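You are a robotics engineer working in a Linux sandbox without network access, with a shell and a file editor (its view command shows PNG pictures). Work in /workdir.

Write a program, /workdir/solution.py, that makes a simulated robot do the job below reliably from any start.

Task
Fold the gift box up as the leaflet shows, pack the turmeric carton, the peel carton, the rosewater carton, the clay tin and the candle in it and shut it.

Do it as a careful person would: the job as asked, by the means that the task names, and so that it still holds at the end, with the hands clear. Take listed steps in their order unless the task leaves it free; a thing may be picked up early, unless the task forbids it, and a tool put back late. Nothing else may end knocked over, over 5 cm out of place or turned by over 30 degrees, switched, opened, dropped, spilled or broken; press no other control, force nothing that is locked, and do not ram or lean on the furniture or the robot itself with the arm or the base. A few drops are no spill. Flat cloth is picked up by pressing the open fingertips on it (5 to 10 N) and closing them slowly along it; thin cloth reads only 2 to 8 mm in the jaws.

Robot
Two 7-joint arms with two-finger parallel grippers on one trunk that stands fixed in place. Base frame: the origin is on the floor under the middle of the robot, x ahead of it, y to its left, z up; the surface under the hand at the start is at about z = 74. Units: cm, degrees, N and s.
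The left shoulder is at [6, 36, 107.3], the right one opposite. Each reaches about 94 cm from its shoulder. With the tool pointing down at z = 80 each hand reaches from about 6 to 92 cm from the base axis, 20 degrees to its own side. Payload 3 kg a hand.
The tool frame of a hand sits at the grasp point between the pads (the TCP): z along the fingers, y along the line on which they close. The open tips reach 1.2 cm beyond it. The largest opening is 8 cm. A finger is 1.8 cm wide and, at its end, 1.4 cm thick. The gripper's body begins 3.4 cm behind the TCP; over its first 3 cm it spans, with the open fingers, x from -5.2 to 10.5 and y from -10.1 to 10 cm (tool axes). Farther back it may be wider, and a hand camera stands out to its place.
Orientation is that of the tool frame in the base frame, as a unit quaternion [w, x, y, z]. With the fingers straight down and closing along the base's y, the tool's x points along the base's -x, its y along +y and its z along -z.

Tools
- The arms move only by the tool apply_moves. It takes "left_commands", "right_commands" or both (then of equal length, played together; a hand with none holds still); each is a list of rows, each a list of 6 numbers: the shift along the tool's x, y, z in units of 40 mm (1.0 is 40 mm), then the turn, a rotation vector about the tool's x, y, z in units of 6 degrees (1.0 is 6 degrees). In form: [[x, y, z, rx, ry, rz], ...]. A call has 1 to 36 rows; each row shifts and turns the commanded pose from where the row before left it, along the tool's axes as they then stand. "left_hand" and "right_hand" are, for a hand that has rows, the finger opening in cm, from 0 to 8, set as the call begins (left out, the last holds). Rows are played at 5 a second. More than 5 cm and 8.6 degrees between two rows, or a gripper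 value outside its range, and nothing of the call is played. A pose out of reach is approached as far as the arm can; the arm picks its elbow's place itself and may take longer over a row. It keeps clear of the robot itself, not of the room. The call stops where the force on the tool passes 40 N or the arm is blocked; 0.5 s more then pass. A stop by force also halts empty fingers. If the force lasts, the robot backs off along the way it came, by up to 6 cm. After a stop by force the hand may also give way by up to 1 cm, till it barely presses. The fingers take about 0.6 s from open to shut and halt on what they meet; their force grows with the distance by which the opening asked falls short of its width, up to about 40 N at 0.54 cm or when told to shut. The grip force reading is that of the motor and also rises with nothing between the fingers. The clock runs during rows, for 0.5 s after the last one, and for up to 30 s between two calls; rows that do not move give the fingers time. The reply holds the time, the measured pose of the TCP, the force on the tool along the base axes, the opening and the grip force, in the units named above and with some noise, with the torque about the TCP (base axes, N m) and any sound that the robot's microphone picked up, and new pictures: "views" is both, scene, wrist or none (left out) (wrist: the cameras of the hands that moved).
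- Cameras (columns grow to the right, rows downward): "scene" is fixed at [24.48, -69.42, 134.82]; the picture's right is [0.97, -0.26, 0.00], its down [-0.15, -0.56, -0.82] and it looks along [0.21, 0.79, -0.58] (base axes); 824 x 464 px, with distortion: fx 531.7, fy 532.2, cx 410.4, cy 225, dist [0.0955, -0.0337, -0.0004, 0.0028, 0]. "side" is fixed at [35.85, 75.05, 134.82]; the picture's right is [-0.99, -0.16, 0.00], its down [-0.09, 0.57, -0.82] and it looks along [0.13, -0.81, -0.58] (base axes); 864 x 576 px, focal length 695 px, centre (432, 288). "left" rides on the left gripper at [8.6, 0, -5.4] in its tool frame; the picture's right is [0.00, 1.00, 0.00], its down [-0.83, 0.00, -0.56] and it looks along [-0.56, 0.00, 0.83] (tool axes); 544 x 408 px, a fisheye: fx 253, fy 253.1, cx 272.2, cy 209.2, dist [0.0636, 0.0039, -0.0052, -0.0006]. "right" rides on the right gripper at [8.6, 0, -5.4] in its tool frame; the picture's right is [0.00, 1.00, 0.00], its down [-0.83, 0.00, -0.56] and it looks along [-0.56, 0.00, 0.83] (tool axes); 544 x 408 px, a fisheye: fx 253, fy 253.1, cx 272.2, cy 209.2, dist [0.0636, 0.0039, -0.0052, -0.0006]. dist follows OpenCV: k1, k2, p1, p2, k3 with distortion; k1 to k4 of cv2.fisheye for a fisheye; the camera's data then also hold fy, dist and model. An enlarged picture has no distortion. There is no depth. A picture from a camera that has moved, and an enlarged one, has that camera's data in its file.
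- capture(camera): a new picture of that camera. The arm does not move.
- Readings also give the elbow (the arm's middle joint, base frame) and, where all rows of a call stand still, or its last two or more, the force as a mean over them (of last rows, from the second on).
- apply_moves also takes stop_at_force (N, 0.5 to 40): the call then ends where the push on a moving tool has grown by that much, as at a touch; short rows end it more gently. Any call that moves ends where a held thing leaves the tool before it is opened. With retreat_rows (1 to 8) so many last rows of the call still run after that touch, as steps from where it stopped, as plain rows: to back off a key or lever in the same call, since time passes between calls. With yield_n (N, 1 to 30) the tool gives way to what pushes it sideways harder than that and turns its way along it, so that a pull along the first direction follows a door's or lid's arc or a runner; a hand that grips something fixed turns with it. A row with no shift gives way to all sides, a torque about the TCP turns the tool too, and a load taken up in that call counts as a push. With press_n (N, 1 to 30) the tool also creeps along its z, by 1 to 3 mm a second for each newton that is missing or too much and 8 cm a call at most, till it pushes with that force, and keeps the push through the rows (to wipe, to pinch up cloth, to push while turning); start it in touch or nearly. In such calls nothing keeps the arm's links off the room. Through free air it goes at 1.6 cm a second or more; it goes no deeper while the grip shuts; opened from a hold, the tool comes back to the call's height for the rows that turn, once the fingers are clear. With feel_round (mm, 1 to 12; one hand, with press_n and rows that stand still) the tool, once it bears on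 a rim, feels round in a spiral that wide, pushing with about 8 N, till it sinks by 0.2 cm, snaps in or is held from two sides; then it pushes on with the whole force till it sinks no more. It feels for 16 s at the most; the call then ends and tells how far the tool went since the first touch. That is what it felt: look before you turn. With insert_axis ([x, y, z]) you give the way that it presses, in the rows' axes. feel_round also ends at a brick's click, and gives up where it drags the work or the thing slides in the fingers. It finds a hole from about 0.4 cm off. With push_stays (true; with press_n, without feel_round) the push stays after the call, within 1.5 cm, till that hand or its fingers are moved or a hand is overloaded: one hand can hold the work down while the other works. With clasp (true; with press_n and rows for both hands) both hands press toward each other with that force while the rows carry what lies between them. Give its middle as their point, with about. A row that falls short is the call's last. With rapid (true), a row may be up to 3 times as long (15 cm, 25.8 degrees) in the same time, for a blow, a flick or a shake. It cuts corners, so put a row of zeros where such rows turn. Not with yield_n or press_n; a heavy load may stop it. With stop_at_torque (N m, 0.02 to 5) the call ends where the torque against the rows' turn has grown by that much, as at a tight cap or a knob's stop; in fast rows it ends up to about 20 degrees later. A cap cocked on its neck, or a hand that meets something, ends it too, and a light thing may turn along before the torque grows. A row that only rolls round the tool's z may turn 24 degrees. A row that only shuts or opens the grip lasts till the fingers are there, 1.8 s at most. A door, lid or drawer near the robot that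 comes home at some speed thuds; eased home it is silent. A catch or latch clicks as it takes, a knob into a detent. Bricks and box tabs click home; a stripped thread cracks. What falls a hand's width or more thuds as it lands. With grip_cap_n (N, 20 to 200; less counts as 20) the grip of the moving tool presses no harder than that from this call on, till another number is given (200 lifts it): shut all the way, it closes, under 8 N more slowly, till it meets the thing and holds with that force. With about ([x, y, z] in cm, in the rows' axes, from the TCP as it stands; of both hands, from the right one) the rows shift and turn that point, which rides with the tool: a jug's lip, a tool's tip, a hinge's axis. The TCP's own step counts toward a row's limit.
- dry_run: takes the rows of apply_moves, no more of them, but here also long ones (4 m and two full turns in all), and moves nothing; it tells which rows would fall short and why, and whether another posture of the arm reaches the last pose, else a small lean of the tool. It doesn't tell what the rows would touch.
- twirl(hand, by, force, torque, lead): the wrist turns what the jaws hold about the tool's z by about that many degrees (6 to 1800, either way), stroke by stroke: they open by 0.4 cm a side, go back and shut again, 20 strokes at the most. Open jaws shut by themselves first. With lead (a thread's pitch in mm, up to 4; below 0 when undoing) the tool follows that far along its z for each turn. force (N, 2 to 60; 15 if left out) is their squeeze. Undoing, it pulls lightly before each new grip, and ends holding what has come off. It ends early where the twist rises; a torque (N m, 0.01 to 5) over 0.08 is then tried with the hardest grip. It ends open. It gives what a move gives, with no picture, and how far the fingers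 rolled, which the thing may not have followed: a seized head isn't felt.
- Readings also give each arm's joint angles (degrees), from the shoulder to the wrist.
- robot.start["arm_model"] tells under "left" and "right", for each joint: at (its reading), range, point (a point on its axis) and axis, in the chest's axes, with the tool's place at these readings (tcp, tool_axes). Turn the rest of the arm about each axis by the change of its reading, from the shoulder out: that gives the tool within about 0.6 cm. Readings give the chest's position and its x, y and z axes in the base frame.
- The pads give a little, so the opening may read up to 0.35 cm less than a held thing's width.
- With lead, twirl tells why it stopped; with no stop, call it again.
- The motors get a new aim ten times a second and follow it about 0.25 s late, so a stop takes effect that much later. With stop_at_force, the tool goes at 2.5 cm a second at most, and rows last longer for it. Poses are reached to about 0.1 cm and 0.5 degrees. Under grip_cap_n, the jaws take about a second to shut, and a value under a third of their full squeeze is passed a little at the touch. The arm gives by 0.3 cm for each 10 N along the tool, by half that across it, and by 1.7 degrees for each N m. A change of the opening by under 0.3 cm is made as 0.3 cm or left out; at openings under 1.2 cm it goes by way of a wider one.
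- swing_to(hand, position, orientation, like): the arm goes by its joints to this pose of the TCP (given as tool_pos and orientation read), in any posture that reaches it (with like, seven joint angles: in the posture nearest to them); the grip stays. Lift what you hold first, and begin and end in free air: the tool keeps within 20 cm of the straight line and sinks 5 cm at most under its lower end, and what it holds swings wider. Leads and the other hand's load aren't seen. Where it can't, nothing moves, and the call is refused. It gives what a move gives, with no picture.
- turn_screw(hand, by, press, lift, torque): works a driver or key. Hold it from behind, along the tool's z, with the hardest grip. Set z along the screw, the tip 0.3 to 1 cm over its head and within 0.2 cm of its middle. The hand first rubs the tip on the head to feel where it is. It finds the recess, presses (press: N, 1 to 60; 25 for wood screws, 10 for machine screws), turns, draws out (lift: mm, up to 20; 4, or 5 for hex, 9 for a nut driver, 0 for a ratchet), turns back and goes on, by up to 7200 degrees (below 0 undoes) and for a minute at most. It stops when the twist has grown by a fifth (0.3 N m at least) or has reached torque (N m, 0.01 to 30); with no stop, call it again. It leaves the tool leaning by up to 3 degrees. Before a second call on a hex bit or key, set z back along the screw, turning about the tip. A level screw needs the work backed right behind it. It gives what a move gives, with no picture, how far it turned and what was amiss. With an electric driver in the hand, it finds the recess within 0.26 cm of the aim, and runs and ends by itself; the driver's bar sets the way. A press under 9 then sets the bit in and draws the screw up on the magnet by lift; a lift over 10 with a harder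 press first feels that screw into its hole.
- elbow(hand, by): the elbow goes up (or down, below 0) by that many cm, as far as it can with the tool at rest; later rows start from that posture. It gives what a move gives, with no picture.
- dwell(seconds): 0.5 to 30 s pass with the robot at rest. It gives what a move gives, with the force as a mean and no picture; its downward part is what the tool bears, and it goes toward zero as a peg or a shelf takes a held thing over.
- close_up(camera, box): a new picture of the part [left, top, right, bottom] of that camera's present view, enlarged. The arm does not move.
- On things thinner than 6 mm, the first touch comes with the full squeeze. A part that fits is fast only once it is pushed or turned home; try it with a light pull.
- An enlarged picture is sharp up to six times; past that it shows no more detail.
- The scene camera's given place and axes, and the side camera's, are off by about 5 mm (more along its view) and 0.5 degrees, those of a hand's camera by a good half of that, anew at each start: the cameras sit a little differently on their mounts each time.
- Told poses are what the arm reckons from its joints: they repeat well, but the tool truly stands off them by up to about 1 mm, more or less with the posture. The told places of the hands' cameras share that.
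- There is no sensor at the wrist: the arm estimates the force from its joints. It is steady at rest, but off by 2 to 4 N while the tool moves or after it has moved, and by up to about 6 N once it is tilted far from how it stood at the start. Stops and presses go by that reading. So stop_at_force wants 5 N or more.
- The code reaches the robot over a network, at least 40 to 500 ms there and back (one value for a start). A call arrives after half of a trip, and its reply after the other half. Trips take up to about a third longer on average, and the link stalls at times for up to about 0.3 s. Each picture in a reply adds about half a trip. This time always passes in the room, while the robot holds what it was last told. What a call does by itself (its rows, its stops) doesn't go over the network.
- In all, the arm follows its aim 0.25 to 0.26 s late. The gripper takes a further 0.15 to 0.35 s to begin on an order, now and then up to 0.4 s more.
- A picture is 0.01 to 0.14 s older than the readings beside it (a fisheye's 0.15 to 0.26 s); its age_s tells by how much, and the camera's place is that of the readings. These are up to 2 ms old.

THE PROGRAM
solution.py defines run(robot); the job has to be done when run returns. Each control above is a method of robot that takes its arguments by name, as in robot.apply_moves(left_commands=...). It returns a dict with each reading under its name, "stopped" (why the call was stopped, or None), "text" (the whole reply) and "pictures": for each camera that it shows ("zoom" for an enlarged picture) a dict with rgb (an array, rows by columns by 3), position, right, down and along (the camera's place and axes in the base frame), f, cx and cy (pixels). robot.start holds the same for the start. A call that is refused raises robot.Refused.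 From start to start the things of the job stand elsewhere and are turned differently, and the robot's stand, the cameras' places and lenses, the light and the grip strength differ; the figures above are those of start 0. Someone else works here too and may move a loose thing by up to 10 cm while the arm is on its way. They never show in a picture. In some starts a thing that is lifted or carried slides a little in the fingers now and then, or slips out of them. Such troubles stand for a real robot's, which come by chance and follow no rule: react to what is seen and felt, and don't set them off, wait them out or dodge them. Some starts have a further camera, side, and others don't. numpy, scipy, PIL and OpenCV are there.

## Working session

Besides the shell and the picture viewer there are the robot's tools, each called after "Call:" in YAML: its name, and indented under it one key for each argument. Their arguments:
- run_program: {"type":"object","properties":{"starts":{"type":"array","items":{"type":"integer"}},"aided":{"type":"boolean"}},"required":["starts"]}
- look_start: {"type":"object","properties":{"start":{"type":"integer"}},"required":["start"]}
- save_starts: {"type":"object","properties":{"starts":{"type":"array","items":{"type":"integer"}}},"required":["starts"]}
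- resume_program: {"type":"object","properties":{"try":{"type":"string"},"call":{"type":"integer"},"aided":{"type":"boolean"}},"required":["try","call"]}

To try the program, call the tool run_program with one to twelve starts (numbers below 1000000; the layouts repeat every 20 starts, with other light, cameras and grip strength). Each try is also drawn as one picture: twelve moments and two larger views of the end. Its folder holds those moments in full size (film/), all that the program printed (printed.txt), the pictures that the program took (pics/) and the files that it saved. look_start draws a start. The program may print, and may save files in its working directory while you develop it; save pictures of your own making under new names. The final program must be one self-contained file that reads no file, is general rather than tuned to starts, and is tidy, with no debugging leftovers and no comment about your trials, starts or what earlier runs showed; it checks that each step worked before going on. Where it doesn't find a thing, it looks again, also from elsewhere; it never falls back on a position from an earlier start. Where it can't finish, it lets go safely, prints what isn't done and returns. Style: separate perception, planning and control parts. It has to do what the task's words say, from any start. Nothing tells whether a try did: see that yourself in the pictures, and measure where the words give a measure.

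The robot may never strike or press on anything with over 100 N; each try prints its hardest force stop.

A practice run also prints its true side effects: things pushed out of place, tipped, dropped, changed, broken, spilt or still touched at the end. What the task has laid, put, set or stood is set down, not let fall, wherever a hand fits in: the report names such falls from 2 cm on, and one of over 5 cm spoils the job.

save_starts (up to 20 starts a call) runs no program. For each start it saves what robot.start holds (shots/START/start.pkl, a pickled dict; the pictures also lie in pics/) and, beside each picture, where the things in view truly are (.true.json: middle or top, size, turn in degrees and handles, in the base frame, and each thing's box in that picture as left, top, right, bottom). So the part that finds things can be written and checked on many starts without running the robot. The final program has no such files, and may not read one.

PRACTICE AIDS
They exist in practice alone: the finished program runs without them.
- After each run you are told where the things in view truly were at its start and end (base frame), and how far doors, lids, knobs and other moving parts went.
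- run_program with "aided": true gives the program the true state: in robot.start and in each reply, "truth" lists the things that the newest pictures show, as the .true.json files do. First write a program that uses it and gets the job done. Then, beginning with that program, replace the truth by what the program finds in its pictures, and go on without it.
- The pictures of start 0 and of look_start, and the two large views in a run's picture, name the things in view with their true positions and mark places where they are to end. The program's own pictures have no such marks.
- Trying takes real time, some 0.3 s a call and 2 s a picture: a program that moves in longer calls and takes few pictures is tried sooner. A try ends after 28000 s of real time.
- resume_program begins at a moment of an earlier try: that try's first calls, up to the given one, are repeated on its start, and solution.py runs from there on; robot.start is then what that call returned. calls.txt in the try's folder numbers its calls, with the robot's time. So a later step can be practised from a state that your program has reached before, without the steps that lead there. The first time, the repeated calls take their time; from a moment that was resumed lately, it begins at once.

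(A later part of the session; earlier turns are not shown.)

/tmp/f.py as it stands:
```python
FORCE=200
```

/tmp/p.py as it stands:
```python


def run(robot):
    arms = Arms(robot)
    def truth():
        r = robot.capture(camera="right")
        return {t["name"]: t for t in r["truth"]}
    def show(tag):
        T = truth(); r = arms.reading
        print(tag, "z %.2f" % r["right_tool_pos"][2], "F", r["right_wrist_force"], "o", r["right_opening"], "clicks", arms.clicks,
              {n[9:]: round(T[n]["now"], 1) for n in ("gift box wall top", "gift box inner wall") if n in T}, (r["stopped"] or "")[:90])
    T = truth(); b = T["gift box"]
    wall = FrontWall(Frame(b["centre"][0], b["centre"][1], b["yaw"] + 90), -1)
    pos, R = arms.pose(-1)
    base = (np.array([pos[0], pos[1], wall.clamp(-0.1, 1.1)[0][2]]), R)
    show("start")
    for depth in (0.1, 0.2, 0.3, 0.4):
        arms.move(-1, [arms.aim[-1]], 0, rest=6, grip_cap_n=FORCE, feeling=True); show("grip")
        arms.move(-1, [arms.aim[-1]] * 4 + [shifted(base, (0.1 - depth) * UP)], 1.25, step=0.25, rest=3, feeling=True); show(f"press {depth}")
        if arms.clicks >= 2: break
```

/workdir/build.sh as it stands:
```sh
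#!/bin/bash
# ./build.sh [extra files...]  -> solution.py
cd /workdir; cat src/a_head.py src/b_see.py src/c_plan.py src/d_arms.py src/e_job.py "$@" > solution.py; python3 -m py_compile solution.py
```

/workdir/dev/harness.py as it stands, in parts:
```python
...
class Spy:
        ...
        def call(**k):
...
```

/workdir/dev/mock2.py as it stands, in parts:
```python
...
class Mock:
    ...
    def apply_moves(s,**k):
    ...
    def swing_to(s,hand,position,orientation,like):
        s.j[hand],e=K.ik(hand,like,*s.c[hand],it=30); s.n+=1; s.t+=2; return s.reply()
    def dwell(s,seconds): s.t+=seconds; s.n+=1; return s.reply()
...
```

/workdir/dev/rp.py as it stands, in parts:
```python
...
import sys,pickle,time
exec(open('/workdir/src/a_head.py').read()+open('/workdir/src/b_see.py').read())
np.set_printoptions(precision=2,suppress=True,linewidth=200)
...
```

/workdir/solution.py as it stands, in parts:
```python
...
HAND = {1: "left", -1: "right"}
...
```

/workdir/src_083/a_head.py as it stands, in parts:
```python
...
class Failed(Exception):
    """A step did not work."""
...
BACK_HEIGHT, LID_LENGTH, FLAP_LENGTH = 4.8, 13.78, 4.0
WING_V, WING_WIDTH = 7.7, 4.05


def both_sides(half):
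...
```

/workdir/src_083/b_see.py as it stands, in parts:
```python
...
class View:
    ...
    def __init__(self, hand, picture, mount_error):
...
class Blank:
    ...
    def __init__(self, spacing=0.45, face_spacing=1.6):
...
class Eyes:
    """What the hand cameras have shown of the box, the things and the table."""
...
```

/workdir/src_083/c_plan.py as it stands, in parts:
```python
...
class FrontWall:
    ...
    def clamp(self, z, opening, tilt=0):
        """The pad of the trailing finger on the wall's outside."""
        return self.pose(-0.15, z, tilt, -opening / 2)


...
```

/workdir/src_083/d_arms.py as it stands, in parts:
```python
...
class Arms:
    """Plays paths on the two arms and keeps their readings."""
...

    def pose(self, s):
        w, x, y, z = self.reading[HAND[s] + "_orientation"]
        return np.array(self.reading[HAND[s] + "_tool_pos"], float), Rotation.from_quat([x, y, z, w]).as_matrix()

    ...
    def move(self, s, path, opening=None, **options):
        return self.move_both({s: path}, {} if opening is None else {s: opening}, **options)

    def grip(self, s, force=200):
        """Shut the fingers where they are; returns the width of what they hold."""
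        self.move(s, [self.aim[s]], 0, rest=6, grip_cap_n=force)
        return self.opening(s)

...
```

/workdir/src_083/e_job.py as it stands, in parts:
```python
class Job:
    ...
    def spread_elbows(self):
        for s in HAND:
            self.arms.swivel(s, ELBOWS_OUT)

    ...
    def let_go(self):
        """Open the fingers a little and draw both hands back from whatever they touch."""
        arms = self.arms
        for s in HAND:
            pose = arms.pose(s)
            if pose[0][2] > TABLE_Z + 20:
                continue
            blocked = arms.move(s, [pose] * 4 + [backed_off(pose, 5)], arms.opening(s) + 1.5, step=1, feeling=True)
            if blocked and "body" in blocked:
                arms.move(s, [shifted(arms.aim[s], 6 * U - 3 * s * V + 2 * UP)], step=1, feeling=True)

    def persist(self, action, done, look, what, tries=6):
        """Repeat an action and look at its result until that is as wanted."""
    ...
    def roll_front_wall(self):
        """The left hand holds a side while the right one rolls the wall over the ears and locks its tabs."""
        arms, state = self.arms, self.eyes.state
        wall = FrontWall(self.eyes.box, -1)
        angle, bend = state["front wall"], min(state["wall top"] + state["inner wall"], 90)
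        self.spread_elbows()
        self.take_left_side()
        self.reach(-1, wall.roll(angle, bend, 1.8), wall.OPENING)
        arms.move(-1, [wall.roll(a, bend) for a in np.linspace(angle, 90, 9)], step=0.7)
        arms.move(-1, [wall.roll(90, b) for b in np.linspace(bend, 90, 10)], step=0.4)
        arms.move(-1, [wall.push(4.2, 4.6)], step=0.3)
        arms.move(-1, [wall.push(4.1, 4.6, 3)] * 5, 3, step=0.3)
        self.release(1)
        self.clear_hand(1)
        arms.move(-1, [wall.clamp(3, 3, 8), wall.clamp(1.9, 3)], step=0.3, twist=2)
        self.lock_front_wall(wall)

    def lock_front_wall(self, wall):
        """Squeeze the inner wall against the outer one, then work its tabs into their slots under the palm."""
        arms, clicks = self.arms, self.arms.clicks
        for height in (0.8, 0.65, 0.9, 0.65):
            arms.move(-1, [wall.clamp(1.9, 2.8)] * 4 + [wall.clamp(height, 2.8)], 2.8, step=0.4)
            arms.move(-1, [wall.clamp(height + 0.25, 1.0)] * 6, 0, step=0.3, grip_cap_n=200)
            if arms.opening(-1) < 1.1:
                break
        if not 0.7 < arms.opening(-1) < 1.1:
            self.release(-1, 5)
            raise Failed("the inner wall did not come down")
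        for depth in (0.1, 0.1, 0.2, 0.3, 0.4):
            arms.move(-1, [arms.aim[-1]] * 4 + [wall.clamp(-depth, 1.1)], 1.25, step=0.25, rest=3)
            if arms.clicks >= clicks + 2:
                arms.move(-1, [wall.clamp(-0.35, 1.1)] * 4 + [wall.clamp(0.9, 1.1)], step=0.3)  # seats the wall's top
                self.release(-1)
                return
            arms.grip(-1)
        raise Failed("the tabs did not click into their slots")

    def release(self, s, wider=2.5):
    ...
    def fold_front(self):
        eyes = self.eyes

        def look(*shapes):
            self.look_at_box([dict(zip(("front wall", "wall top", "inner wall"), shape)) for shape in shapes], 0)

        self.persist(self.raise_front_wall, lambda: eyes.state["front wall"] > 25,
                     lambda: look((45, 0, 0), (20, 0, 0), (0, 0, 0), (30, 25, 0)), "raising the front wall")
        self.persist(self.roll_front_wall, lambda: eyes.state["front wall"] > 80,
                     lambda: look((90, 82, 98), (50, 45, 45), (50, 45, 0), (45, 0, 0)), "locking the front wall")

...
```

```bash
cd /workdir && echo "FORCE=20" > /tmp/f.py; ./build.sh /tmp/p.py /tmp/f.py
```

```text
(no output)
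```

Call:
resume_program:
  try: "084_start2510"
  call: 170
  aided: true

```text
start 2510: the program ran to its end; ended at 441 s after 10 calls; force stops 1, the hardest at 47 N; side effects: kit box front is still touched; kit box roll is still touched; picture: runs/087_start2510/film.png
truly, at the start (base frame, cm): gift box middle [44.2, -1.8, 74.1], turned -106.0 degrees; turmeric carton middle [41.7, 31.3, 74.9], turned 96.0 degrees; gift box inside top [44.3, -1.9, 74.3], turned -106.0 degrees; peel carton middle [45.2, 21.4, 74.9], turned 70.0 degrees; rosewater carton middle [32.2, 23.8, 74.9], turned -128.0 degrees; clay tin middle [30.3, -17.3, 74.8], turned -6.0 degrees; candle middle [42.2, -20.9, 74.8], turned -163.0 degrees; gift box right back ear middle [50.7, -14.6, 74.1], turned to 0.0 degrees (shut 90.0, open 0.0); gift box right side middle [41.3, -12.0, 74.1], turned to -0.0 degrees (shut 90.0, open 0.0); gift box right lid wing middle [60.3, -16.2, 74.1], turned to 0.0 degrees (shut 90.0, open 0.0); gift box back wall middle [53.6, -4.5, 74.1], turned to -0.0 degrees (shut 90.0, open 0.0); gift box lid middle [62.6, -7.0, 74.1], turned to 0.0 degrees (shut 90.0, open 0.0); gift box right front ear middle [31.7, -9.3, 74.1], turned to -0.0 degrees (shut 90.0, open 0.0); gift box lid flap middle [71.1, -9.4, 74.1], turned to 0.0 degrees (shut 90.0, open 0.0); gift box front wall middle [34.7, 0.9, 74.1], turned to -0.0 degrees (shut 90.0, open 0.0); gift box left back ear middle [56.4, 5.7, 74.1], turned to 0.0 degrees (shut 90.0, open 0.0)
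truly, at the end (base frame, cm): gift box middle [40.3, -1.6, 74.2], turned -95.0 degrees; turmeric carton middle [41.7, 31.3, 74.9], turned 96.0 degrees; gift box inside top [40.5, -1.6, 74.3], turned -95.0 degrees; peel carton middle [45.2, 21.4, 74.9], turned 70.0 degrees; rosewater carton middle [32.2, 23.8, 74.9], turned -128.0 degrees; clay tin middle [40.9, -31.0, 74.8], turned -6.0 degrees; candle middle [42.2, -20.9, 74.8], turned -163.0 degrees; gift box right front ear middle [32.8, -6.1, 76.6], turned to 89.6 degrees (shut 90.0, open 0.0); gift box inner wall middle [33.6, -1.0, 76.6], turned to 89.6 degrees (shut 90.0, open 0.0); gift box front wall middle [32.9, -0.9, 76.6], turned to 89.7 degrees (shut 90.0, open 0.0); gift box wall top middle [33.3, -0.9, 79.0], turned to 89.5 degrees (shut 90.0, open 0.0); gift box right side middle [39.6, -9.7, 76.6], turned to 89.8 degrees (shut 90.0, open 0.0); gift box left side middle [41.1, 6.6, 76.6], turned to 89.2 degrees (shut 90.0, open 0.0); gift box right back ear middle [47.1, -7.7, 76.6], turned to 85.0 degrees (shut 90.0, open 0.0); gift box left back ear middle [48.1, 3.2, 76.6], turned to 84.9 degrees (shut 90.0, open 0.0); gift box back wall middle [50.1, -2.5, 74.2], turned to -0.1 degrees (shut 90.0, open 0.0)
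truly, parts that move: gift box right back ear turns from 90 (shut) to 0 (open) degrees: 0 at the start, 0 to 85.1 on the way, 85 at the end; gift box right side turns from 90 (shut) to 0 (open) degrees: -0 at the start, -0 to 89.8 on the way, 89.8 at the end; gift box right lid wing turns from 90 (shut) to 0 (open) degrees: 0 at the start, 0 to 0 on the way, 0 at the end; gift box back wall turns from 90 (shut) to 0 (open) degrees: -0 at the start, -0.9 to -0 on the way, -0.1 at the end; gift box lid turns from 90 (shut) to 0 (open) degrees: 0 at the start, 0 to 0 on the way, 0 at the end; gift box right front ear turns from 90 (shut) to 0 (open) degrees: -0 at the start, -0 to 89.6 on the way, 89.6 at the end; gift box lid flap turns from 90 (shut) to 0 (open) degrees: 0 at the start, 0 to 0 on the way, 0 at the end; gift box front wall turns from 90 (shut) to 0 (open) degrees: -0 at the start, -0 to 90 on the way, 89.7 at the end
start z 75.92 F [-5.0, -1.9, 19.4] o 1.24 clicks 0 {'wall top': 70.1, 'inner wall': 108.2} 
grip z 75.92 F [-4.3, -0.2, 17.7] o 1.05 clicks 0 {'wall top': 69.7, 'inner wall': 108.6} 
press 0.1 z 75.93 F [0.8, 1.3, 0.6] o 1.24 clicks 0 {'wall top': 69.9, 'inner wall': 108.3} stopped in row 8 (right hand): the force on the tool passed its limit at 47 N (the reading
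grip z 75.93 F [-1.2, 1.5, -1.2] o 0.93 clicks 0 {'wall top': 70.7, 'inner wall': 109.4} 
press 0.2 z 75.69 F [-0.6, -2.7, 18.8] o 1.24 clicks 2 {'wall top': 89.5, 'inner wall': 89.6}
```

```bash
cd /workdir && python3 - <<'E'
p='src/e_job.py'; s=open(p).read()
def sub(old,new):
    global s
    assert s.count(old)==1,old
    s=s.replace(old,new)
sub('''        angle, bend = state["front wall"], min(state["wall top"] + state["inner wall"], 90)
        self.spread_elbows()
''','''        angle, bend = state["front wall"], min(state["wall top"] + state["inner wall"], 90)
        if angle <= 80:
            arms.clicks = 0  # no tab is in its slot
        self.spread_elbows()
''')
sub('''        arms, clicks = self.arms, self.arms.clicks
''','''        arms = self.arms
''')
sub('''[wall.clamp(-depth, 1.1)], 1.25, step=0.25, rest=3)
            if arms.clicks >= clicks + 2:
''','''[wall.clamp(-depth, 1.1)], 1.25, step=0.25, rest=3, feeling=True)
            if arms.clicks >= TABS:
''')
sub('''                return
            arms.grip(-1)
        raise Failed("the tabs''','''                return
            arms.move(-1, [arms.aim[-1]], 0, rest=6, feeling=True)
        raise Failed("the tabs''')
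sub('''        self.persist(self.roll_front_wall, lambda: eyes.state["front wall"] > 80,
''','''        self.persist(self.roll_front_wall, lambda: eyes.state["front wall"] > 80 and self.arms.clicks >= TABS,
''')
open(p,'w').write(s)
p='src/a_head.py'; s=open(p).read()
sub('''WING_V, WING_WIDTH = 7.7, 4.05
''','''WING_V, WING_WIDTH = 7.7, 4.05
TABS = 2  # on the inner wall; each clicks as it locks
''')
open(p,'w').write(s)
E
awk 'length>120' src/*.py
cat > /tmp/inj.py <<'E'
_move0 = Arms.move
_hit = []
def _move(self, s, path, opening=None, **o):
    if opening == 1.25 and not _hit:
        _hit.append(1)
        raise Failed("injected before the first press")
    return _move0(self, s, path, opening, **o)
Arms.move = _move
E
./dv.sh 082_start1317 4 5 /tmp/inj.py
```

```text
resume 082_start1317 call 167
```

Call:
resume_program:
  try: "082_start1317"
  call: 167
  aided: true

```text
start 1317: the program ran to its end; ended at 592 s after 71 calls; force stops 0; side effects: none; picture: runs/088_start1317/film.png
truly, at the start (base frame, cm): gift box middle [43.4, 4.7, 74.1], turned -124.0 degrees; turmeric carton middle [26.0, 17.1, 74.9], turned -137.0 degrees; gift box inside top [43.5, 4.6, 74.3], turned -124.0 degrees; peel carton middle [32.1, 30.0, 74.9], turned 98.0 degrees; rosewater carton middle [58.2, 23.2, 74.9], turned 151.0 degrees; clay tin middle [44.2, -16.4, 74.8], turned 165.0 degrees; candle middle [59.4, -25.9, 74.8], turned 177.0 degrees; gift box right lid wing middle [54.0, -14.1, 74.1], turned to 0.0 degrees (shut 90.0, open 0.0); gift box lid middle [59.1, -6.1, 74.1], turned to 0.0 degrees (shut 90.0, open 0.0); gift box lid flap middle [66.4, -11.1, 74.1], turned to 0.0 degrees (shut 90.0, open 0.0); gift box back wall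 middle [51.5, -0.9, 74.1], turned to -0.0 degrees (shut 90.0, open 0.0); gift box right back ear middle [45.5, -9.5, 74.1], turned to 0.0 degrees (shut 90.0, open 0.0); gift box left lid wing middle [64.8, 1.5, 74.1], turned to 0.0 degrees (shut 90.0, open 0.0); gift box left back ear middle [57.4, 7.9, 74.1], turned to 0.0 degrees (shut 90.0, open 0.0); gift box right side middle [37.4, -4.0, 74.1], turned to -0.0 degrees (shut 90.0, open 0.0); box leaflet middle [86.9, 0.0, 87.3], turned -90.0 degrees
truly, at the end (base frame, cm): gift box middle [35.0, -0.9, 74.2], turned -96.0 degrees; turmeric carton middle [42.1, 27.9, 74.9], turned -137.0 degrees; gift box inside top [35.2, -0.9, 74.3], turned -96.0 degrees; peel carton middle [32.1, 30.0, 74.9], turned 98.0 degrees; rosewater carton middle [58.2, 23.2, 74.9], turned 151.0 degrees; clay tin middle [38.0, -21.9, 74.8], turned 165.0 degrees; candle middle [59.4, -25.9, 74.8], turned 177.0 degrees; gift box left back ear middle [42.9, 3.8, 76.6], turned to 84.5 degrees (shut 90.0, open 0.0); gift box left side middle [35.9, 7.2, 76.6], turned to 89.2 degrees (shut 90.0, open 0.0); gift box right back ear middle [41.7, -7.1, 76.6], turned to 85.1 degrees (shut 90.0, open 0.0); gift box right side middle [34.2, -9.1, 76.6], turned to 89.2 degrees (shut 90.0, open 0.0); gift box right lid wing middle [53.4, -12.4, 74.2], turned to 0.0 degrees (shut 90.0, open 0.0); gift box left lid wing middle [55.3, 6.5, 74.2], turned to 0.2 degrees (shut 90.0, open 0.0); gift box left front ear middle [28.5, 5.0, 76.6], turned to 89.6 degrees (shut 90.0, open 0.0); gift box back wall middle [44.8, -1.9, 74.2], turned to -0.0 degrees (shut 90.0, open 0.0); gift box wall top middle [28.0, -0.2, 79.0], turned to 88.9 degrees (shut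 90.0, open 0.0)
truly, parts that move: gift box right lid wing turns from 90 (shut) to 0 (open) degrees: 0 at the start, 0 to 0.2 on the way, 0 at the end; gift box lid turns from 90 (shut) to 0 (open) degrees: 0 at the start, 0 to 0.7 on the way, -0 at the end; gift box lid flap turns from 90 (shut) to 0 (open) degrees: 0 at the start, 0 to 0 on the way, 0 at the end; gift box back wall turns from 90 (shut) to 0 (open) degrees: -0 at the start, -0.2 to 7.6 on the way, -0 at the end; gift box right back ear turns from 90 (shut) to 0 (open) degrees: 0 at the start, -45 to 148.1 on the way, 85.1 at the end; gift box left lid wing turns from 90 (shut) to 0 (open) degrees: 0 at the start, 0 to 0.2 on the way, 0.2 at the end; gift box left back ear turns from 90 (shut) to 0 (open) degrees: 0 at the start, -46.6 to 147.1 on the way, 84.5 at the end; gift box right side turns from 90 (shut) to 0 (open) degrees: -0 at the start, -0 to 150.8 on the way, 89.2 at the end
  [201] let go: injected before the first press
The box is folded, packed and shut.
calls 238 time None
```

```bash
cd /workdir && sed -n '/^\[200 /,/== 5/p' runs/088_start1317/log.txt | cut -c1-215
```

```text
[200 513s] _move:2075<lock_front_wall R t(-6.24 -3.92 1.07) e(-0.01 -0.02 0.12) F(-2 -1 6) o2.64 | box(40.9 -1.3 74.1)y-8t0 iw=60
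[201 516s] _move:2075<lock_front_wall R t(-7.09 -3.87 1.17) e(0.04 0.04 -0.03) F(-1 -2 -0) o0.93 | wt=76 iw=105
   LETGO Failed('injected before the first press')
[202 518s] _move:2075<let_go R t(-6.99 -3.88 6.21) e(0.01 -0.04 0.04) F(-1 0 -1) o2.42 | wt=79 iw=100
[203 521s] look_at_box:1327<fold_front L t(-2.15 15.72 21.86) e(0.04 -0.02 0.03) F(-0 0 -0) o8.0 R t(2.27 -15.50 21.85) e(0.08 -0.04 0.02) F(-1 -0 0) o8.0 |
   SEE 0.1s box(40.9 -1.4 -7.4) err(0.15 -0.07)0.6 misfit 0.0000 fw=89/90 wt=81/79 iw=98/100 ls=92/89 lfe=86/90 lbe=86/85 rs=92/89 rfe=83/90 rbe=88/85
[206 523s] swivel:1274<spread_elbows L t(-2.17 15.70 21.85) e(0.03 -0.04 0.02) F(0 -0 -0) o8.0 |
[207 524s] swivel:1274<spread_elbows R t(2.18 -15.44 21.83) e(-0.01 0.02 0.00) F(-1 0 -0) o8.0 |
[208 530s] take_left_side:1674<roll_front_wall L t(4.34 7.85 6.96) e(-0.03 -0.04 0.02) F(1 1 0) o4.0 |
   STAYED True 0.0s misfit 0.0001
[210 531s] _move:2075<take_left_side L t(4.36 8.03 2.53) e(-0.00 -0.01 -0.02) F(-1 0 1) o4.0 |
[211 533s] _move:2075<take_left_side L t(4.44 8.12 2.66) e(0.08 -0.04 0.11) F(-1 -0 0) o1.21 |
[212 536s] _move:2075<take_left_side L t(4.57 8.14 2.65) e(0.08 -0.04 0.10) F(-1 0 0) o0.28 | box(40.8 -1.4 74.2)y-7t0
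[213 537s] _move:2075<take_left_side L t(4.49 8.10 2.65) e(0.09 -0.06 0.60) F(-4 1 15) o0.28 | wt=80 iw=99
[214 540s] roll_front_wall:1707<fold_front R t(-6.67 -3.84 6.49) e(-0.05 0.00 0.03) F(-1 -1 1) o4.19 | heard: click, click
[215 543s] _move:2075<roll_front_wall R t(-6.56 -3.85 4.60) e(-0.02 -0.02 -0.02) F(-2 -0 0) o4.19 |
[216 546s] _move:2075<roll_front_wall R t(-6.56 -3.85 4.60) e(-0.02 -0.02 -0.02) F(-2 -1 0) o4.19 |
[217 547s] _move:2075<roll_front_wall R t(-6.51 -3.81 3.88) e(0.02 0.03 0.02) F(-1 -1 0) o4.19 |
[218 549s] _move:2075<roll_front_wall R t(-6.10 -3.85 3.99) e(-0.05 -0.01 -0.02) F(-1 -1 -2) o3.01 |
[219 551s] _move:2075<release L t(6.39 8.23 7.88) e(0.09 -0.02 0.06) F(1 -1 -0) o2.79 | box(41.0 -1.5 74.2)y-7t0
[220 555s] clear_hand:1430<roll_front_wall L t(-0.42 28.45 21.80) e(0.05 0.01 -0.02) F(-0 -2 0) o2.79 |
[221 558s] _move:2075<roll_front_wall R t(-6.15 -3.84 2.07) e(0.01 0.02 0.02) F(-1 0 1) o3.01 |
[222 560s] _move:2075<lock_front_wall R t(-6.31 -3.86 0.93) e(-0.05 0.00 -0.02) F(0 -1 1) o2.7 |
[223 562s] _move:2075<lock_front_wall R t(-7.04 -3.85 1.15) e(0.01 -0.01 -0.05) F(-0 0 -0) o0.93 | wt=81
[224 565s] _move:2075<lock_front_wall R t(-6.98 -3.78 0.50) e(0.01 0.05 0.45) F(-1 -5 14) o1.24 | wt=87 iw=92
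[225 568s] _move:2075<lock_front_wall R t(-6.97 -3.79 1.02) e(0.03 0.05 -0.03) F(-1 -1 -0) o1.24 | wt=90 iw=89
[226 570s] _move:2075<release R t(-6.99 -3.85 6.54) e(-0.02 -0.05 0.02) F(-1 -0 -1) o3.72 |
[227 573s] look_at_box:1327<fold_front L t(-1.83 15.72 21.84) e(0.07 -0.03 0.01) F(1 -0 1) o7.97 R t(1.92 -15.50 21.85) e(-0.03 0.02 0.02) F(-1 1 -0) o7.97 |
   SEE 0.1s box(41.1 -1.6 -7.0) err(0.18 -0.04)0.0 misfit 0.0000 fw=89/89 wt=76/90 iw=98/89 ls=92/89 lfe=86/90 lbe=86/84 rs=92/89 rfe=83/90 rbe=88/85
== 5 draw the box nearer (after call 229)
```

```bash
cd /workdir && grep -n "robot" src/b_see.py src/c_plan.py src/d_arms.py src/e_job.py; grep -n "class Eyes" -A32 src/b_see.py; grep -n "Eyes(\|Arms(\|\.robot" dev/harness.py dev/mock*.py dev/allmock.sh | head -20; grep -n "_pack" -A8 dev/harness.py | head -40
```

```text
src/b_see.py:378:    def __init__(self, robot):
src/b_see.py:379:        self.robot = robot
src/b_see.py:393:        return View(hand, self.robot.capture(camera=hand)["pictures"][hand], self.fitter.mounts[hand])
src/c_plan.py:67:    """Where the hand's camera stands: 0 toward the robot, 90 outward, 180 away from it."""
src/d_arms.py:11:    def __init__(self, robot):
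src/d_arms.py:12:        self.robot, self.reading = robot, robot.start
src/d_arms.py:50:        self.reading = self.robot.apply_moves(**options)
src/d_arms.py:93:        with contextlib.suppress(self.robot.Refused):
src/d_arms.py:94:            self.reading = self.robot.swing_to(hand=HAND[s], position=position.tolist(), like=like,
src/d_arms.py:98:        self.reading = self.robot.dwell(seconds=seconds)
src/e_job.py:6:    def __init__(self, robot):
src/e_job.py:7:        self.robot = robot
src/e_job.py:8:        self.arms, self.eyes = Arms(robot), Eyes(robot)
src/e_job.py:654:def run(robot):
src/e_job.py:655:    job = Job(robot)
src/e_job.py:660:        except (Failed, robot.Refused) as failure:
370:class Eyes:
371-    """What the hand cameras have shown of the box, the things and the table."""
372-
373-    GRID = np.stack([*np.meshgrid(np.arange(18.0, 90), np.arange(-55.0, 56), indexing="ij"),
374-                     np.full((72, 111), TABLE_Z)], -1)
375-    PLACE_SPREAD = {"x": 2, "y": 2, "heading": 5}
376-    GOOD_FIT, POOR_FIT = 0.02, 0.08
377-
378-    def __init__(self, robot):
379-        self.robot = robot
380-        self.fitter = Fitter()
381-        self.blank = self.fitter.blank
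382-        self.state = None
383-        self.things = {}
384-        self.bare = np.zeros(self.GRID.shape[:2], bool)
385-        self.stand = np.zeros((0, 3))
386-
387-    @property
388-    def box(self):
389-        return Frame(self.state["x"], self.state["y"], self.state["heading"])
390-
391-    def view(self, s):
392-        hand = HAND[s]
393-        return View(hand, self.robot.capture(camera=hand)["pictures"][hand], self.fitter.mounts[hand])
394-
395-    def best_fit(self, views, states, spread):
396-        fits = [self.fitter.fit(views, state, {**Blank.loose_creases(state), **spread}) for state in states]
397-        return min(((self.blank.misfit(views, state), state) for state in fits), key=lambda entry: entry[0])
398-
399-    def find_blank(self, views):
400-        """Find the flat blank anywhere on the table and calibrate the cameras on it; tells whether it did."""
401-        places = self.blank.likely_places(views[:2], Blank.flat_state(Frame(0, 0, 0)), np.arange(26, 70, 2),
402-                                          np.arange(-30, 31, 2), np.arange(-180, 180, 8), 8)
dev/mock2.py:80:    b=s.robot.T['gift box']; s.state=G['Blank'].flat_state(Frame(*b['centre'][:2],b['yaw']+90)); return True
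dev/mock2.py:82:    if thing not in s.things: t=s.robot.T[thing.name]; s.things[thing]=Frame(*t['centre'][:2],t['yaw'])
dev/mock2.py:85:    for f in sorted(glob.glob(f'/workdir/runs/*_start{s.robot.num}/ckpt.pkl'))[::-1]:
dev/mock2.py:94:E.view=lambda s,side:s.robot.capture(camera='left')
dev/mock2.py:101:    f=sys._getframe(1); s.robot.held={'pick':getattr(f.f_locals.get('grip'),'width',0),'holding':f.f_locals.get('width'),'take_front_wall':.92}.get(f.f_code.co_name,.3)
dev/mock2.py:102:    r=old(s,side,force); s.robot.held=None; return r
98:def _pack(job):
99-    e=job.eyes
100-    return dict(n=SPY.n,state=e.state and dict(e.state),things={t.name:(p.x,p.y,p.heading,p.origin[2],*p.tip) for t,p in e.things.items()},mounts={h:m.tolist() for h,m in e.fitter.mounts.items()},bare=e.bare.tolist(),stand=e.stand.tolist(),
101-                packed=[t.name for t in job.set_by_hand],aim={s:(p.tolist(),R.tolist()) for s,(p,R) in job.arms.aim.items()},T=SPY.T.copy())
102-def _unpack(job,c):
103-    e=job.eyes; by={t.name:t for t in THINGS}; SPY.n=c['n']; SPY.T={**c['T'],**SPY.T}
104-    e.state=c['state'] and {'floor':0,**c['state']}; e.things={by[n]:Frame(*p) for n,p in c['things'].items()}; e.fitter.mounts={h:np.array(m) for h,m in c['mounts'].items()}
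105-    e.bare=np.array(c['bare']); e.stand=np.array(c['stand']).reshape(-1,3); job.set_by_hand={by[n] for n in c['packed']}; job.arms.aim={s:(np.array(p),np.array(R)) for s,(p,R) in c['aim'].items()}
106-def _dev_steps(job):
--
111:            CKPT[k]=_pack(job); SPY.say(f'== {k} {what} (after call {SPY.n})'); f()
112-        return what,wrapped
113-    return [wrap_step(k,*st) for k,st in enumerate(steps) if first<=k<=STOP_AFTER]
114-Job.steps=_dev_steps
115-_run=run
116-def run(robot):
117-    global SPY
118-    SPY=Spy(robot)
119-    try: _run(SPY)
--
122:        CKPT[max(CKPT)+1]=_pack(SPY.job)
123-        print('calls',SPY.n,'time',SPY.calls[-1][4].get('time_s'))
124-        _pk.dump(CKPT,open('ckpt.pkl','wb')); _pk.dump(SPY.calls,open('calls.pkl','wb')); _pk.dump(SPY.pics,open('pics.pkl','wb'))
```

```bash
cd /workdir && python3 - <<'E'
def edit(p,*pairs):
    s=open(p).read()
    for old,new in pairs:
        assert s.count(old)==1,old
        s=s.replace(old,new)
    open(p,'w').write(s)
edit('src/b_see.py',
 ('''    def __init__(self, robot):
        self.robot = robot
        self.fitter''','''    def __init__(self, capture):
        self.capture = capture
        self.fitter'''),
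 ('''self.robot.capture(camera=hand)["pictures"][hand]''','''self.capture(hand)'''))
edit('src/d_arms.py',
 ('''    def pose(self, s):
''','''    def call(self, control, **arguments):
        """Use one of the robot's controls, and count the clicks heard meanwhile."""
        reply = getattr(self.robot, control)(**arguments)
        self.clicks += reply["text"].count("click")
        return reply

    def capture(self, camera):
        return self.call("capture", camera=camera)["pictures"][camera]

    def pose(self, s):
'''),
 ('''self.robot.apply_moves(**options)
        self.clicks += self.reading["text"].count("click")
''','''self.call("apply_moves", **options)
'''),
 ('''self.robot.swing_to(hand=HAND[s], position=position.tolist(), like=like,
                                               orientation=''','''self.call("swing_to", hand=HAND[s], position=position.tolist(), like=like,
                                     orientation='''),
 ('''self.robot.dwell(seconds=seconds)''','''self.call("dwell", seconds=seconds)'''))
edit('src/e_job.py',
 ('''        self.robot = robot
        self.arms, self.eyes = Arms(robot), Eyes(robot)
''','''        self.arms = Arms(robot)
        self.eyes = Eyes(self.arms.capture)
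'''))
E
grep -n "self\.robot" src/e_job.py; ./build.sh; awk 'length>120' solution.py; diff dev/solution_084.py solution.py
```

```text
110a111
> TABS = 2  # on the inner wall; each clicks as it locks
538,539c539,540
<     def __init__(self, robot):
<         self.robot = robot
---
>     def __init__(self, capture):
>         self.capture = capture
553c554
<         return View(hand, self.robot.capture(camera=hand)["pictures"][hand], self.fitter.mounts[hand])
---
>         return View(hand, self.capture(hand), self.fitter.mounts[hand])
1195a1197,1205
>     def call(self, control, **arguments):
>         """Use one of the robot's controls, and count the clicks heard meanwhile."""
>         reply = getattr(self.robot, control)(**arguments)
>         self.clicks += reply["text"].count("click")
>         return reply
> 
>     def capture(self, camera):
>         return self.call("capture", camera=camera)["pictures"][camera]
> 
1229,1230c1239
<         self.reading = self.robot.apply_moves(**options)
<         self.clicks += self.reading["text"].count("click")
---
>         self.reading = self.call("apply_moves", **options)
1273,1274c1282,1283
<             self.reading = self.robot.swing_to(hand=HAND[s], position=position.tolist(), like=like,
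<                                                orientation=np.roll(Rotation.from_matrix(R).as_quat(), 1).tolist())
---
>             self.reading = self.call("swing_to", hand=HAND[s], position=position.tolist(), like=like,
>                                      orientation=np.roll(Rotation.from_matrix(R).as_quat(), 1).tolist())
1277c1286
<         self.reading = self.robot.dwell(seconds=seconds)
---
>         self.reading = self.call("dwell", seconds=seconds)
1284,1285c1293,1294
<         self.robot = robot
<         self.arms, self.eyes = Arms(robot), Eyes(robot)
---
>         self.arms = Arms(robot)
>         self.eyes = Eyes(self.arms.capture)
1701a1711,1712
>         if angle <= 80:
>             arms.clicks = 0  # no tab is in its slot
1716c1727
<         arms, clicks = self.arms, self.arms.clicks
---
>         arms = self.arms
1726,1727c1737,1738
<             arms.move(-1, [arms.aim[-1]] * 4 + [wall.clamp(-depth, 1.1)], 1.25, step=0.25, rest=3)
<             if arms.clicks >= clicks + 2:
---
>             arms.move(-1, [arms.aim[-1]] * 4 + [wall.clamp(-depth, 1.1)], 1.25, step=0.25, rest=3, feeling=True)
>             if arms.clicks >= TABS:
1731c1742
<             arms.grip(-1)
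---
>             arms.move(-1, [arms.aim[-1]], 0, rest=6, feeling=True)
1747c1758
<         self.persist(self.roll_front_wall, lambda: eyes.state["front wall"] > 80,
---
>         self.persist(self.roll_front_wall, lambda: eyes.state["front wall"] > 80 and self.arms.clicks >= TABS,
```

```bash
cd /workdir && cp -r src src_089 && cp solution.py dev/solution_089.py
```

```text
(no output)
```

Call:
run_program:
  starts: [4010,4117,4200,4303,4407,4511,4612,4714,4816,4919,5013,5108]

```text
start 4010: the program ran to its end; ended at 1120 s after 414 calls; force stops 0; side effects: none; picture: runs/089_start4010/film.png
truly, at the start (base frame, cm): gift box middle [44.2, -1.8, 74.1], turned -106.0 degrees; turmeric carton middle [41.7, 31.3, 74.9], turned 96.0 degrees; gift box inside top [44.3, -1.8, 74.3], turned -106.0 degrees; peel carton middle [45.2, 21.4, 74.9], turned 70.0 degrees; rosewater carton middle [32.2, 23.8, 74.9], turned -128.0 degrees; clay tin middle [30.3, -17.3, 74.8], turned -6.0 degrees; candle middle [42.2, -20.8, 74.8], turned -163.0 degrees; gift box right lid wing middle [60.3, -16.2, 74.1], turned to 0.0 degrees (shut 90.0, open 0.0); gift box lid middle [62.6, -7.0, 74.1], turned to 0.0 degrees (shut 90.0, open 0.0); gift box right back ear middle [50.7, -14.6, 74.1], turned to 0.0 degrees (shut 90.0, open 0.0); gift box left side middle [47.0, 8.4, 74.1], turned to -0.0 degrees (shut 90.0, open 0.0); gift box lid flap middle [71.1, -9.4, 74.1], turned to 0.0 degrees (shut 90.0, open 0.0); gift box back wall middle [53.6, -4.5, 74.1], turned to -0.0 degrees (shut 90.0, open 0.0); gift box left front ear middle [37.4, 11.1, 74.1], turned to -0.0 degrees (shut 90.0, open 0.0); gift box left back ear middle [56.4, 5.7,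 74.1], turned to 0.0 degrees (shut 90.0, open 0.0); gift box left lid wing middle [65.5, 2.1, 74.1], turned to 0.0 degrees (shut 90.0, open 0.0)
truly, at the end (base frame, cm): gift box middle [45.0, 2.1, 74.1], turned -108.0 degrees; turmeric carton middle [43.4, 5.7, 75.2], turned 162.0 degrees; gift box inside top [45.1, 2.1, 74.3], turned -108.0 degrees; peel carton middle [49.2, 4.0, 75.2], turned 162.0 degrees; rosewater carton middle [44.6, -1.1, 75.2], turned -107.0 degrees; clay tin middle [41.1, 0.3, 75.1], turned -68.0 degrees; candle middle [48.3, -2.1, 75.1], turned 127.0 degrees; gift box left lid wing middle [47.7, 9.2, 77.3], turned to 95.3 degrees (shut 90.0, open 0.0); gift box left side middle [47.5, 9.9, 76.6], turned to 89.7 degrees (shut 90.0, open 0.0); gift box left front ear middle [39.8, 9.3, 76.6], turned to 89.6 degrees (shut 90.0, open 0.0); gift box right lid wing middle [43.0, -5.2, 77.3], turned to 94.9 degrees (shut 90.0, open 0.0); gift box right back ear middle [50.1, -5.3, 76.6], turned to 89.4 degrees (shut 90.0, open 0.0); gift box right side middle [42.5, -5.7, 76.6], turned to 89.4 degrees (shut 90.0, open 0.0); gift box wall top middle [38.2, 4.3, 79.0], turned to 88.6 degrees (shut 90.0, open 0.0); gift box lid middle [45.7, 1.9, 79.1], turned to 91.4 degrees (shut 90.0, open 0.0); gift box left back ear middle [53.4, 5.1, 76.6], turned to 89.4 degrees (shut 90.0, open 0.0)
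truly, parts that move: gift box right lid wing turns from 90 (shut) to 0 (open) degrees: 0 at the start, 0 to 162 on the way, 94.9 at the end; gift box lid turns from 90 (shut) to 0 (open) degrees: 0 at the start, -0.7 to 91.4 on the way, 91.4 at the end; gift box right back ear turns from 90 (shut) to 0 (open) degrees: 0 at the start, -42.5 to 148.1 on the way, 89.4 at the end; gift box left side turns from 90 (shut) to 0 (open) degrees: -0 at the start, -0 to 149.5 on the way, 89.7 at the end; gift box lid flap turns from 90 (shut) to 0 (open) degrees: 0 at the start, 0 to 105 on the way, 88 at the end; gift box back wall turns from 90 (shut) to 0 (open) degrees: -0 at the start, -0.5 to 37.9 on the way, 32.9 at the end; gift box left front ear turns from 90 (shut) to 0 (open) degrees: -0 at the start, -39.8 to 147.3 on the way, 89.6 at the end; gift box left back ear turns from 90 (shut) to 0 (open) degrees: 0 at the start, -39.7 to 147.6 on the way, 89.4 at the end
The box is folded, packed and shut.

start 4117: the program ran to its end; ended at 1084 s after 393 calls; force stops 1, the hardest at 44 N; side effects: none; picture: runs/089_start4117/film.png
truly, at the start (base frame, cm): gift box middle [43.4, 4.7, 74.1], turned -124.0 degrees; turmeric carton middle [26.0, 17.1, 74.9], turned -137.0 degrees; gift box inside top [43.5, 4.6, 74.3], turned -124.0 degrees; peel carton middle [32.1, 30.0, 74.9], turned 98.0 degrees; rosewater carton middle [58.2, 23.2, 74.9], turned 151.0 degrees; clay tin middle [44.2, -16.4, 74.8], turned 165.0 degrees; candle middle [59.4, -25.9, 74.8], turned 177.0 degrees; gift box lid flap middle [66.4, -11.1, 74.1], turned to 0.0 degrees (shut 90.0, open 0.0); gift box lid middle [59.1, -6.1, 74.1], turned to 0.0 degrees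 (shut 90.0, open 0.0); gift box right lid wing middle [54.0, -14.1, 74.1], turned to 0.0 degrees (shut 90.0, open 0.0); gift box left lid wing middle [64.8, 1.5, 74.1], turned to 0.0 degrees (shut 90.0, open 0.0); box leaflet middle [86.9, 0.0, 87.3], turned -90.0 degrees; gift box back wall middle [51.5, -0.9, 74.1], turned to -0.0 degrees (shut 90.0, open 0.0); gift box left side middle [49.4, 13.4, 74.1], turned to -0.0 degrees (shut 90.0, open 0.0); gift box left front ear middle [41.1, 19.1, 74.1], turned to -0.0 degrees (shut 90.0, open 0.0); gift box right back ear middle [45.5, -9.5, 74.1], turned to 0.0 degrees (shut 90.0, open 0.0)
truly, at the end (base frame, cm): gift box middle [45.0, 2.2, 74.1], turned -108.0 degrees; turmeric carton middle [43.2, 5.8, 75.2], turned -18.0 degrees; gift box inside top [45.1, 2.2, 74.3], turned -108.0 degrees; peel carton middle [49.1, 4.1, 75.2], turned 163.0 degrees; rosewater carton middle [44.6, -1.0, 75.2], turned 72.0 degrees; clay tin middle [41.2, 0.3, 75.1], turned 93.0 degrees; candle middle [48.2, -2.0, 75.1], turned 104.0 degrees; gift box left lid wing middle [47.6, 9.3, 77.4], turned to 93.4 degrees (shut 90.0, open 0.0); gift box left side middle [47.5, 10.0, 76.6], turned to 89.0 degrees (shut 90.0, open 0.0); gift box left front ear middle [39.8, 9.4, 76.6], turned to 89.6 degrees (shut 90.0, open 0.0); gift box right lid wing middle [43.0, -5.1, 77.4], turned to 93.7 degrees (shut 90.0, open 0.0); gift box right back ear middle [50.1, -5.2, 76.6], turned to 89.4 degrees (shut 90.0, open 0.0); gift box wall top middle [38.2, 4.4, 79.0], turned to 87.1 degrees (shut 90.0, open 0.0); gift box right side middle [42.5, -5.6, 76.6], turned to 89.2 degrees (shut 90.0, open 0.0); gift box lid middle [45.7, 2.0, 79.2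], turned to 90.9 degrees (shut 90.0, open 0.0); gift box left back ear middle [53.4, 5.3, 76.6], turned to 89.4 degrees (shut 90.0, open 0.0)
truly, parts that move: gift box lid flap turns from 90 (shut) to 0 (open) degrees: 0 at the start, 0 to 104.8 on the way, 88.4 at the end; gift box lid turns from 90 (shut) to 0 (open) degrees: 0 at the start, -0.6 to 90.9 on the way, 90.9 at the end; gift box right lid wing turns from 90 (shut) to 0 (open) degrees: 0 at the start, 0 to 160.1 on the way, 93.7 at the end; gift box left lid wing turns from 90 (shut) to 0 (open) degrees: 0 at the start, 0 to 159.7 on the way, 93.4 at the end; gift box back wall turns from 90 (shut) to 0 (open) degrees: -0 at the start, -0.1 to 38.1 on the way, 33 at the end; gift box left side turns from 90 (shut) to 0 (open) degrees: -0 at the start, -0 to 151.2 on the way, 89 at the end; gift box left front ear turns from 90 (shut) to 0 (open) degrees: -0 at the start, -46.4 to 149.4 on the way, 89.6 at the end; gift box right back ear turns from 90 (shut) to 0 (open) degrees: 0 at the start, -48.9 to 148.1 on the way, 89.4 at the end
The box is folded, packed and shut.

start 4200: the program ran to its end; ended at 1029 s after 409 calls; force stops 1, the hardest at 40 N; side effects: none; picture: runs/089_start4200/film.png
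truly, at the start (base frame, cm): gift box middle [40.2, -0.8, 74.1], turned -72.0 degrees; turmeric carton middle [46.2, 22.1, 74.9], turned 153.0 degrees; gift box inside top [40.4, -0.7, 74.3], turned -72.0 degrees; peel carton middle [37.5, 28.2, 74.9], turned -155.0 degrees; rosewater carton middle [64.0, 24.2, 74.9], turned -172.0 degrees; clay tin middle [29.1, -24.7, 74.8], turned 159.0 degrees; candle middle [38.3, -23.6, 74.8], turned -138.0 degrees; gift box left lid wing middle [55.7, 14.3, 74.1], turned to 0.0 degrees (shut 90.0, open 0.0); gift box right back ear middle [52.8, -7.8, 74.1], turned to 0.0 degrees (shut 90.0, open 0.0); gift box right side middle [43.5, -10.8, 74.1], turned to -0.0 degrees (shut 90.0, open 0.0); gift box left back ear middle [46.2, 12.3, 74.1], turned to 0.0 degrees (shut 90.0, open 0.0); gift box lid middle [58.4, 5.2, 74.1], turned to 0.0 degrees (shut 90.0, open 0.0); gift box right front ear middle [34.0, -13.9, 74.1], turned to -0.0 degrees (shut 90.0, open 0.0); gift box right lid wing middle [61.6, -3.8, 74.1], turned to 0.0 degrees (shut 90.0, open 0.0); gift box lid flap middle [66.8, 7.9, 74.1], turned to 0.0 degrees (shut 90.0, open 0.0); gift box back wall middle [49.6, 2.3, 74.1], turned to -0.0 degrees (shut 90.0, open 0.0)
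truly, at the end (base frame, cm): gift box middle [44.9, 2.0, 74.1], turned -108.0 degrees; turmeric carton middle [43.4, 5.8, 75.2], turned 162.0 degrees; gift box inside top [45.1, 1.9, 74.3], turned -108.0 degrees; peel carton middle [49.1, 3.9, 75.2], turned 162.0 degrees; rosewater carton middle [44.7, -0.9, 75.2], turned 72.0 degrees; gift box left lid wing middle [47.6, 9.1, 77.3], turned to 92.8 degrees (shut 90.0, open 0.0); gift box left side middle [47.4, 9.7, 76.6], turned to 89.9 degrees (shut 90.0, open 0.0); gift box left front ear middle [39.8, 9.1, 76.6], turned to 89.6 degrees (shut 90.0, open 0.0); gift box right lid wing middle [43.0, -5.3, 77.3], turned to 94.8 degrees (shut 90.0, open 0.0); gift box right back ear middle [50.0, -5.4, 76.6], turned to 89.4 degrees (shut 90.0, open 0.0); gift box right side middle [42.4, -5.8, 76.6], turned to 89.1 degrees (shut 90.0, open 0.0); gift box wall top middle [38.2, 4.1, 79.0], turned to 86.9 degrees (shut 90.0, open 0.0); gift box lid middle [45.6, 1.8, 79.2], turned to 91.1 degrees (shut 90.0, open 0.0); gift box left back ear middle [53.4, 5.0, 76.6], turned to 89.4 degrees (shut 90.0, open 0.0); gift box lid flap middle [39.0, 3.9, 77.4], turned to 88.3 degrees (shut 90.0, open 0.0); gift box inner wall middle [38.5, 4.0, 76.6], turned to 92.2 degrees (shut 90.0, open 0.0)
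truly, parts that move: gift box left lid wing turns from 90 (shut) to 0 (open) degrees: 0 at the start, 0 to 158.6 on the way, 92.8 at the end; gift box right back ear turns from 90 (shut) to 0 (open) degrees: 0 at the start, -45.1 to 147.5 on the way, 89.4 at the end; gift box right side turns from 90 (shut) to 0 (open) degrees: -0 at the start, -0 to 150.8 on the way, 89.1 at the end; gift box left back ear turns from 90 (shut) to 0 (open) degrees: 0 at the start, -41.5 to 147.9 on the way, 89.4 at the end; gift box lid turns from 90 (shut) to 0 (open) degrees: 0 at the start, -0.7 to 91.1 on the way, 91.1 at the end; gift box right front ear turns from 90 (shut) to 0 (open) degrees: -0 at the start, -45.1 to 150.4 on the way, 89.6 at the end; gift box right lid wing turns from 90 (shut) to 0 (open) degrees: 0 at the start, 0 to 162.3 on the way, 94.8 at the end; gift box lid flap turns from 90 (shut) to 0 (open) degrees: 0 at the start, 0 to 104.7 on the way, 88.3 at the end
The box is folded, packed and shut.

start 4303: the program ran to its end; ended at 1105 s after 395 calls; force stops 2, the hardest at 40 N; side effects: none; picture: runs/089_start4303/film.png
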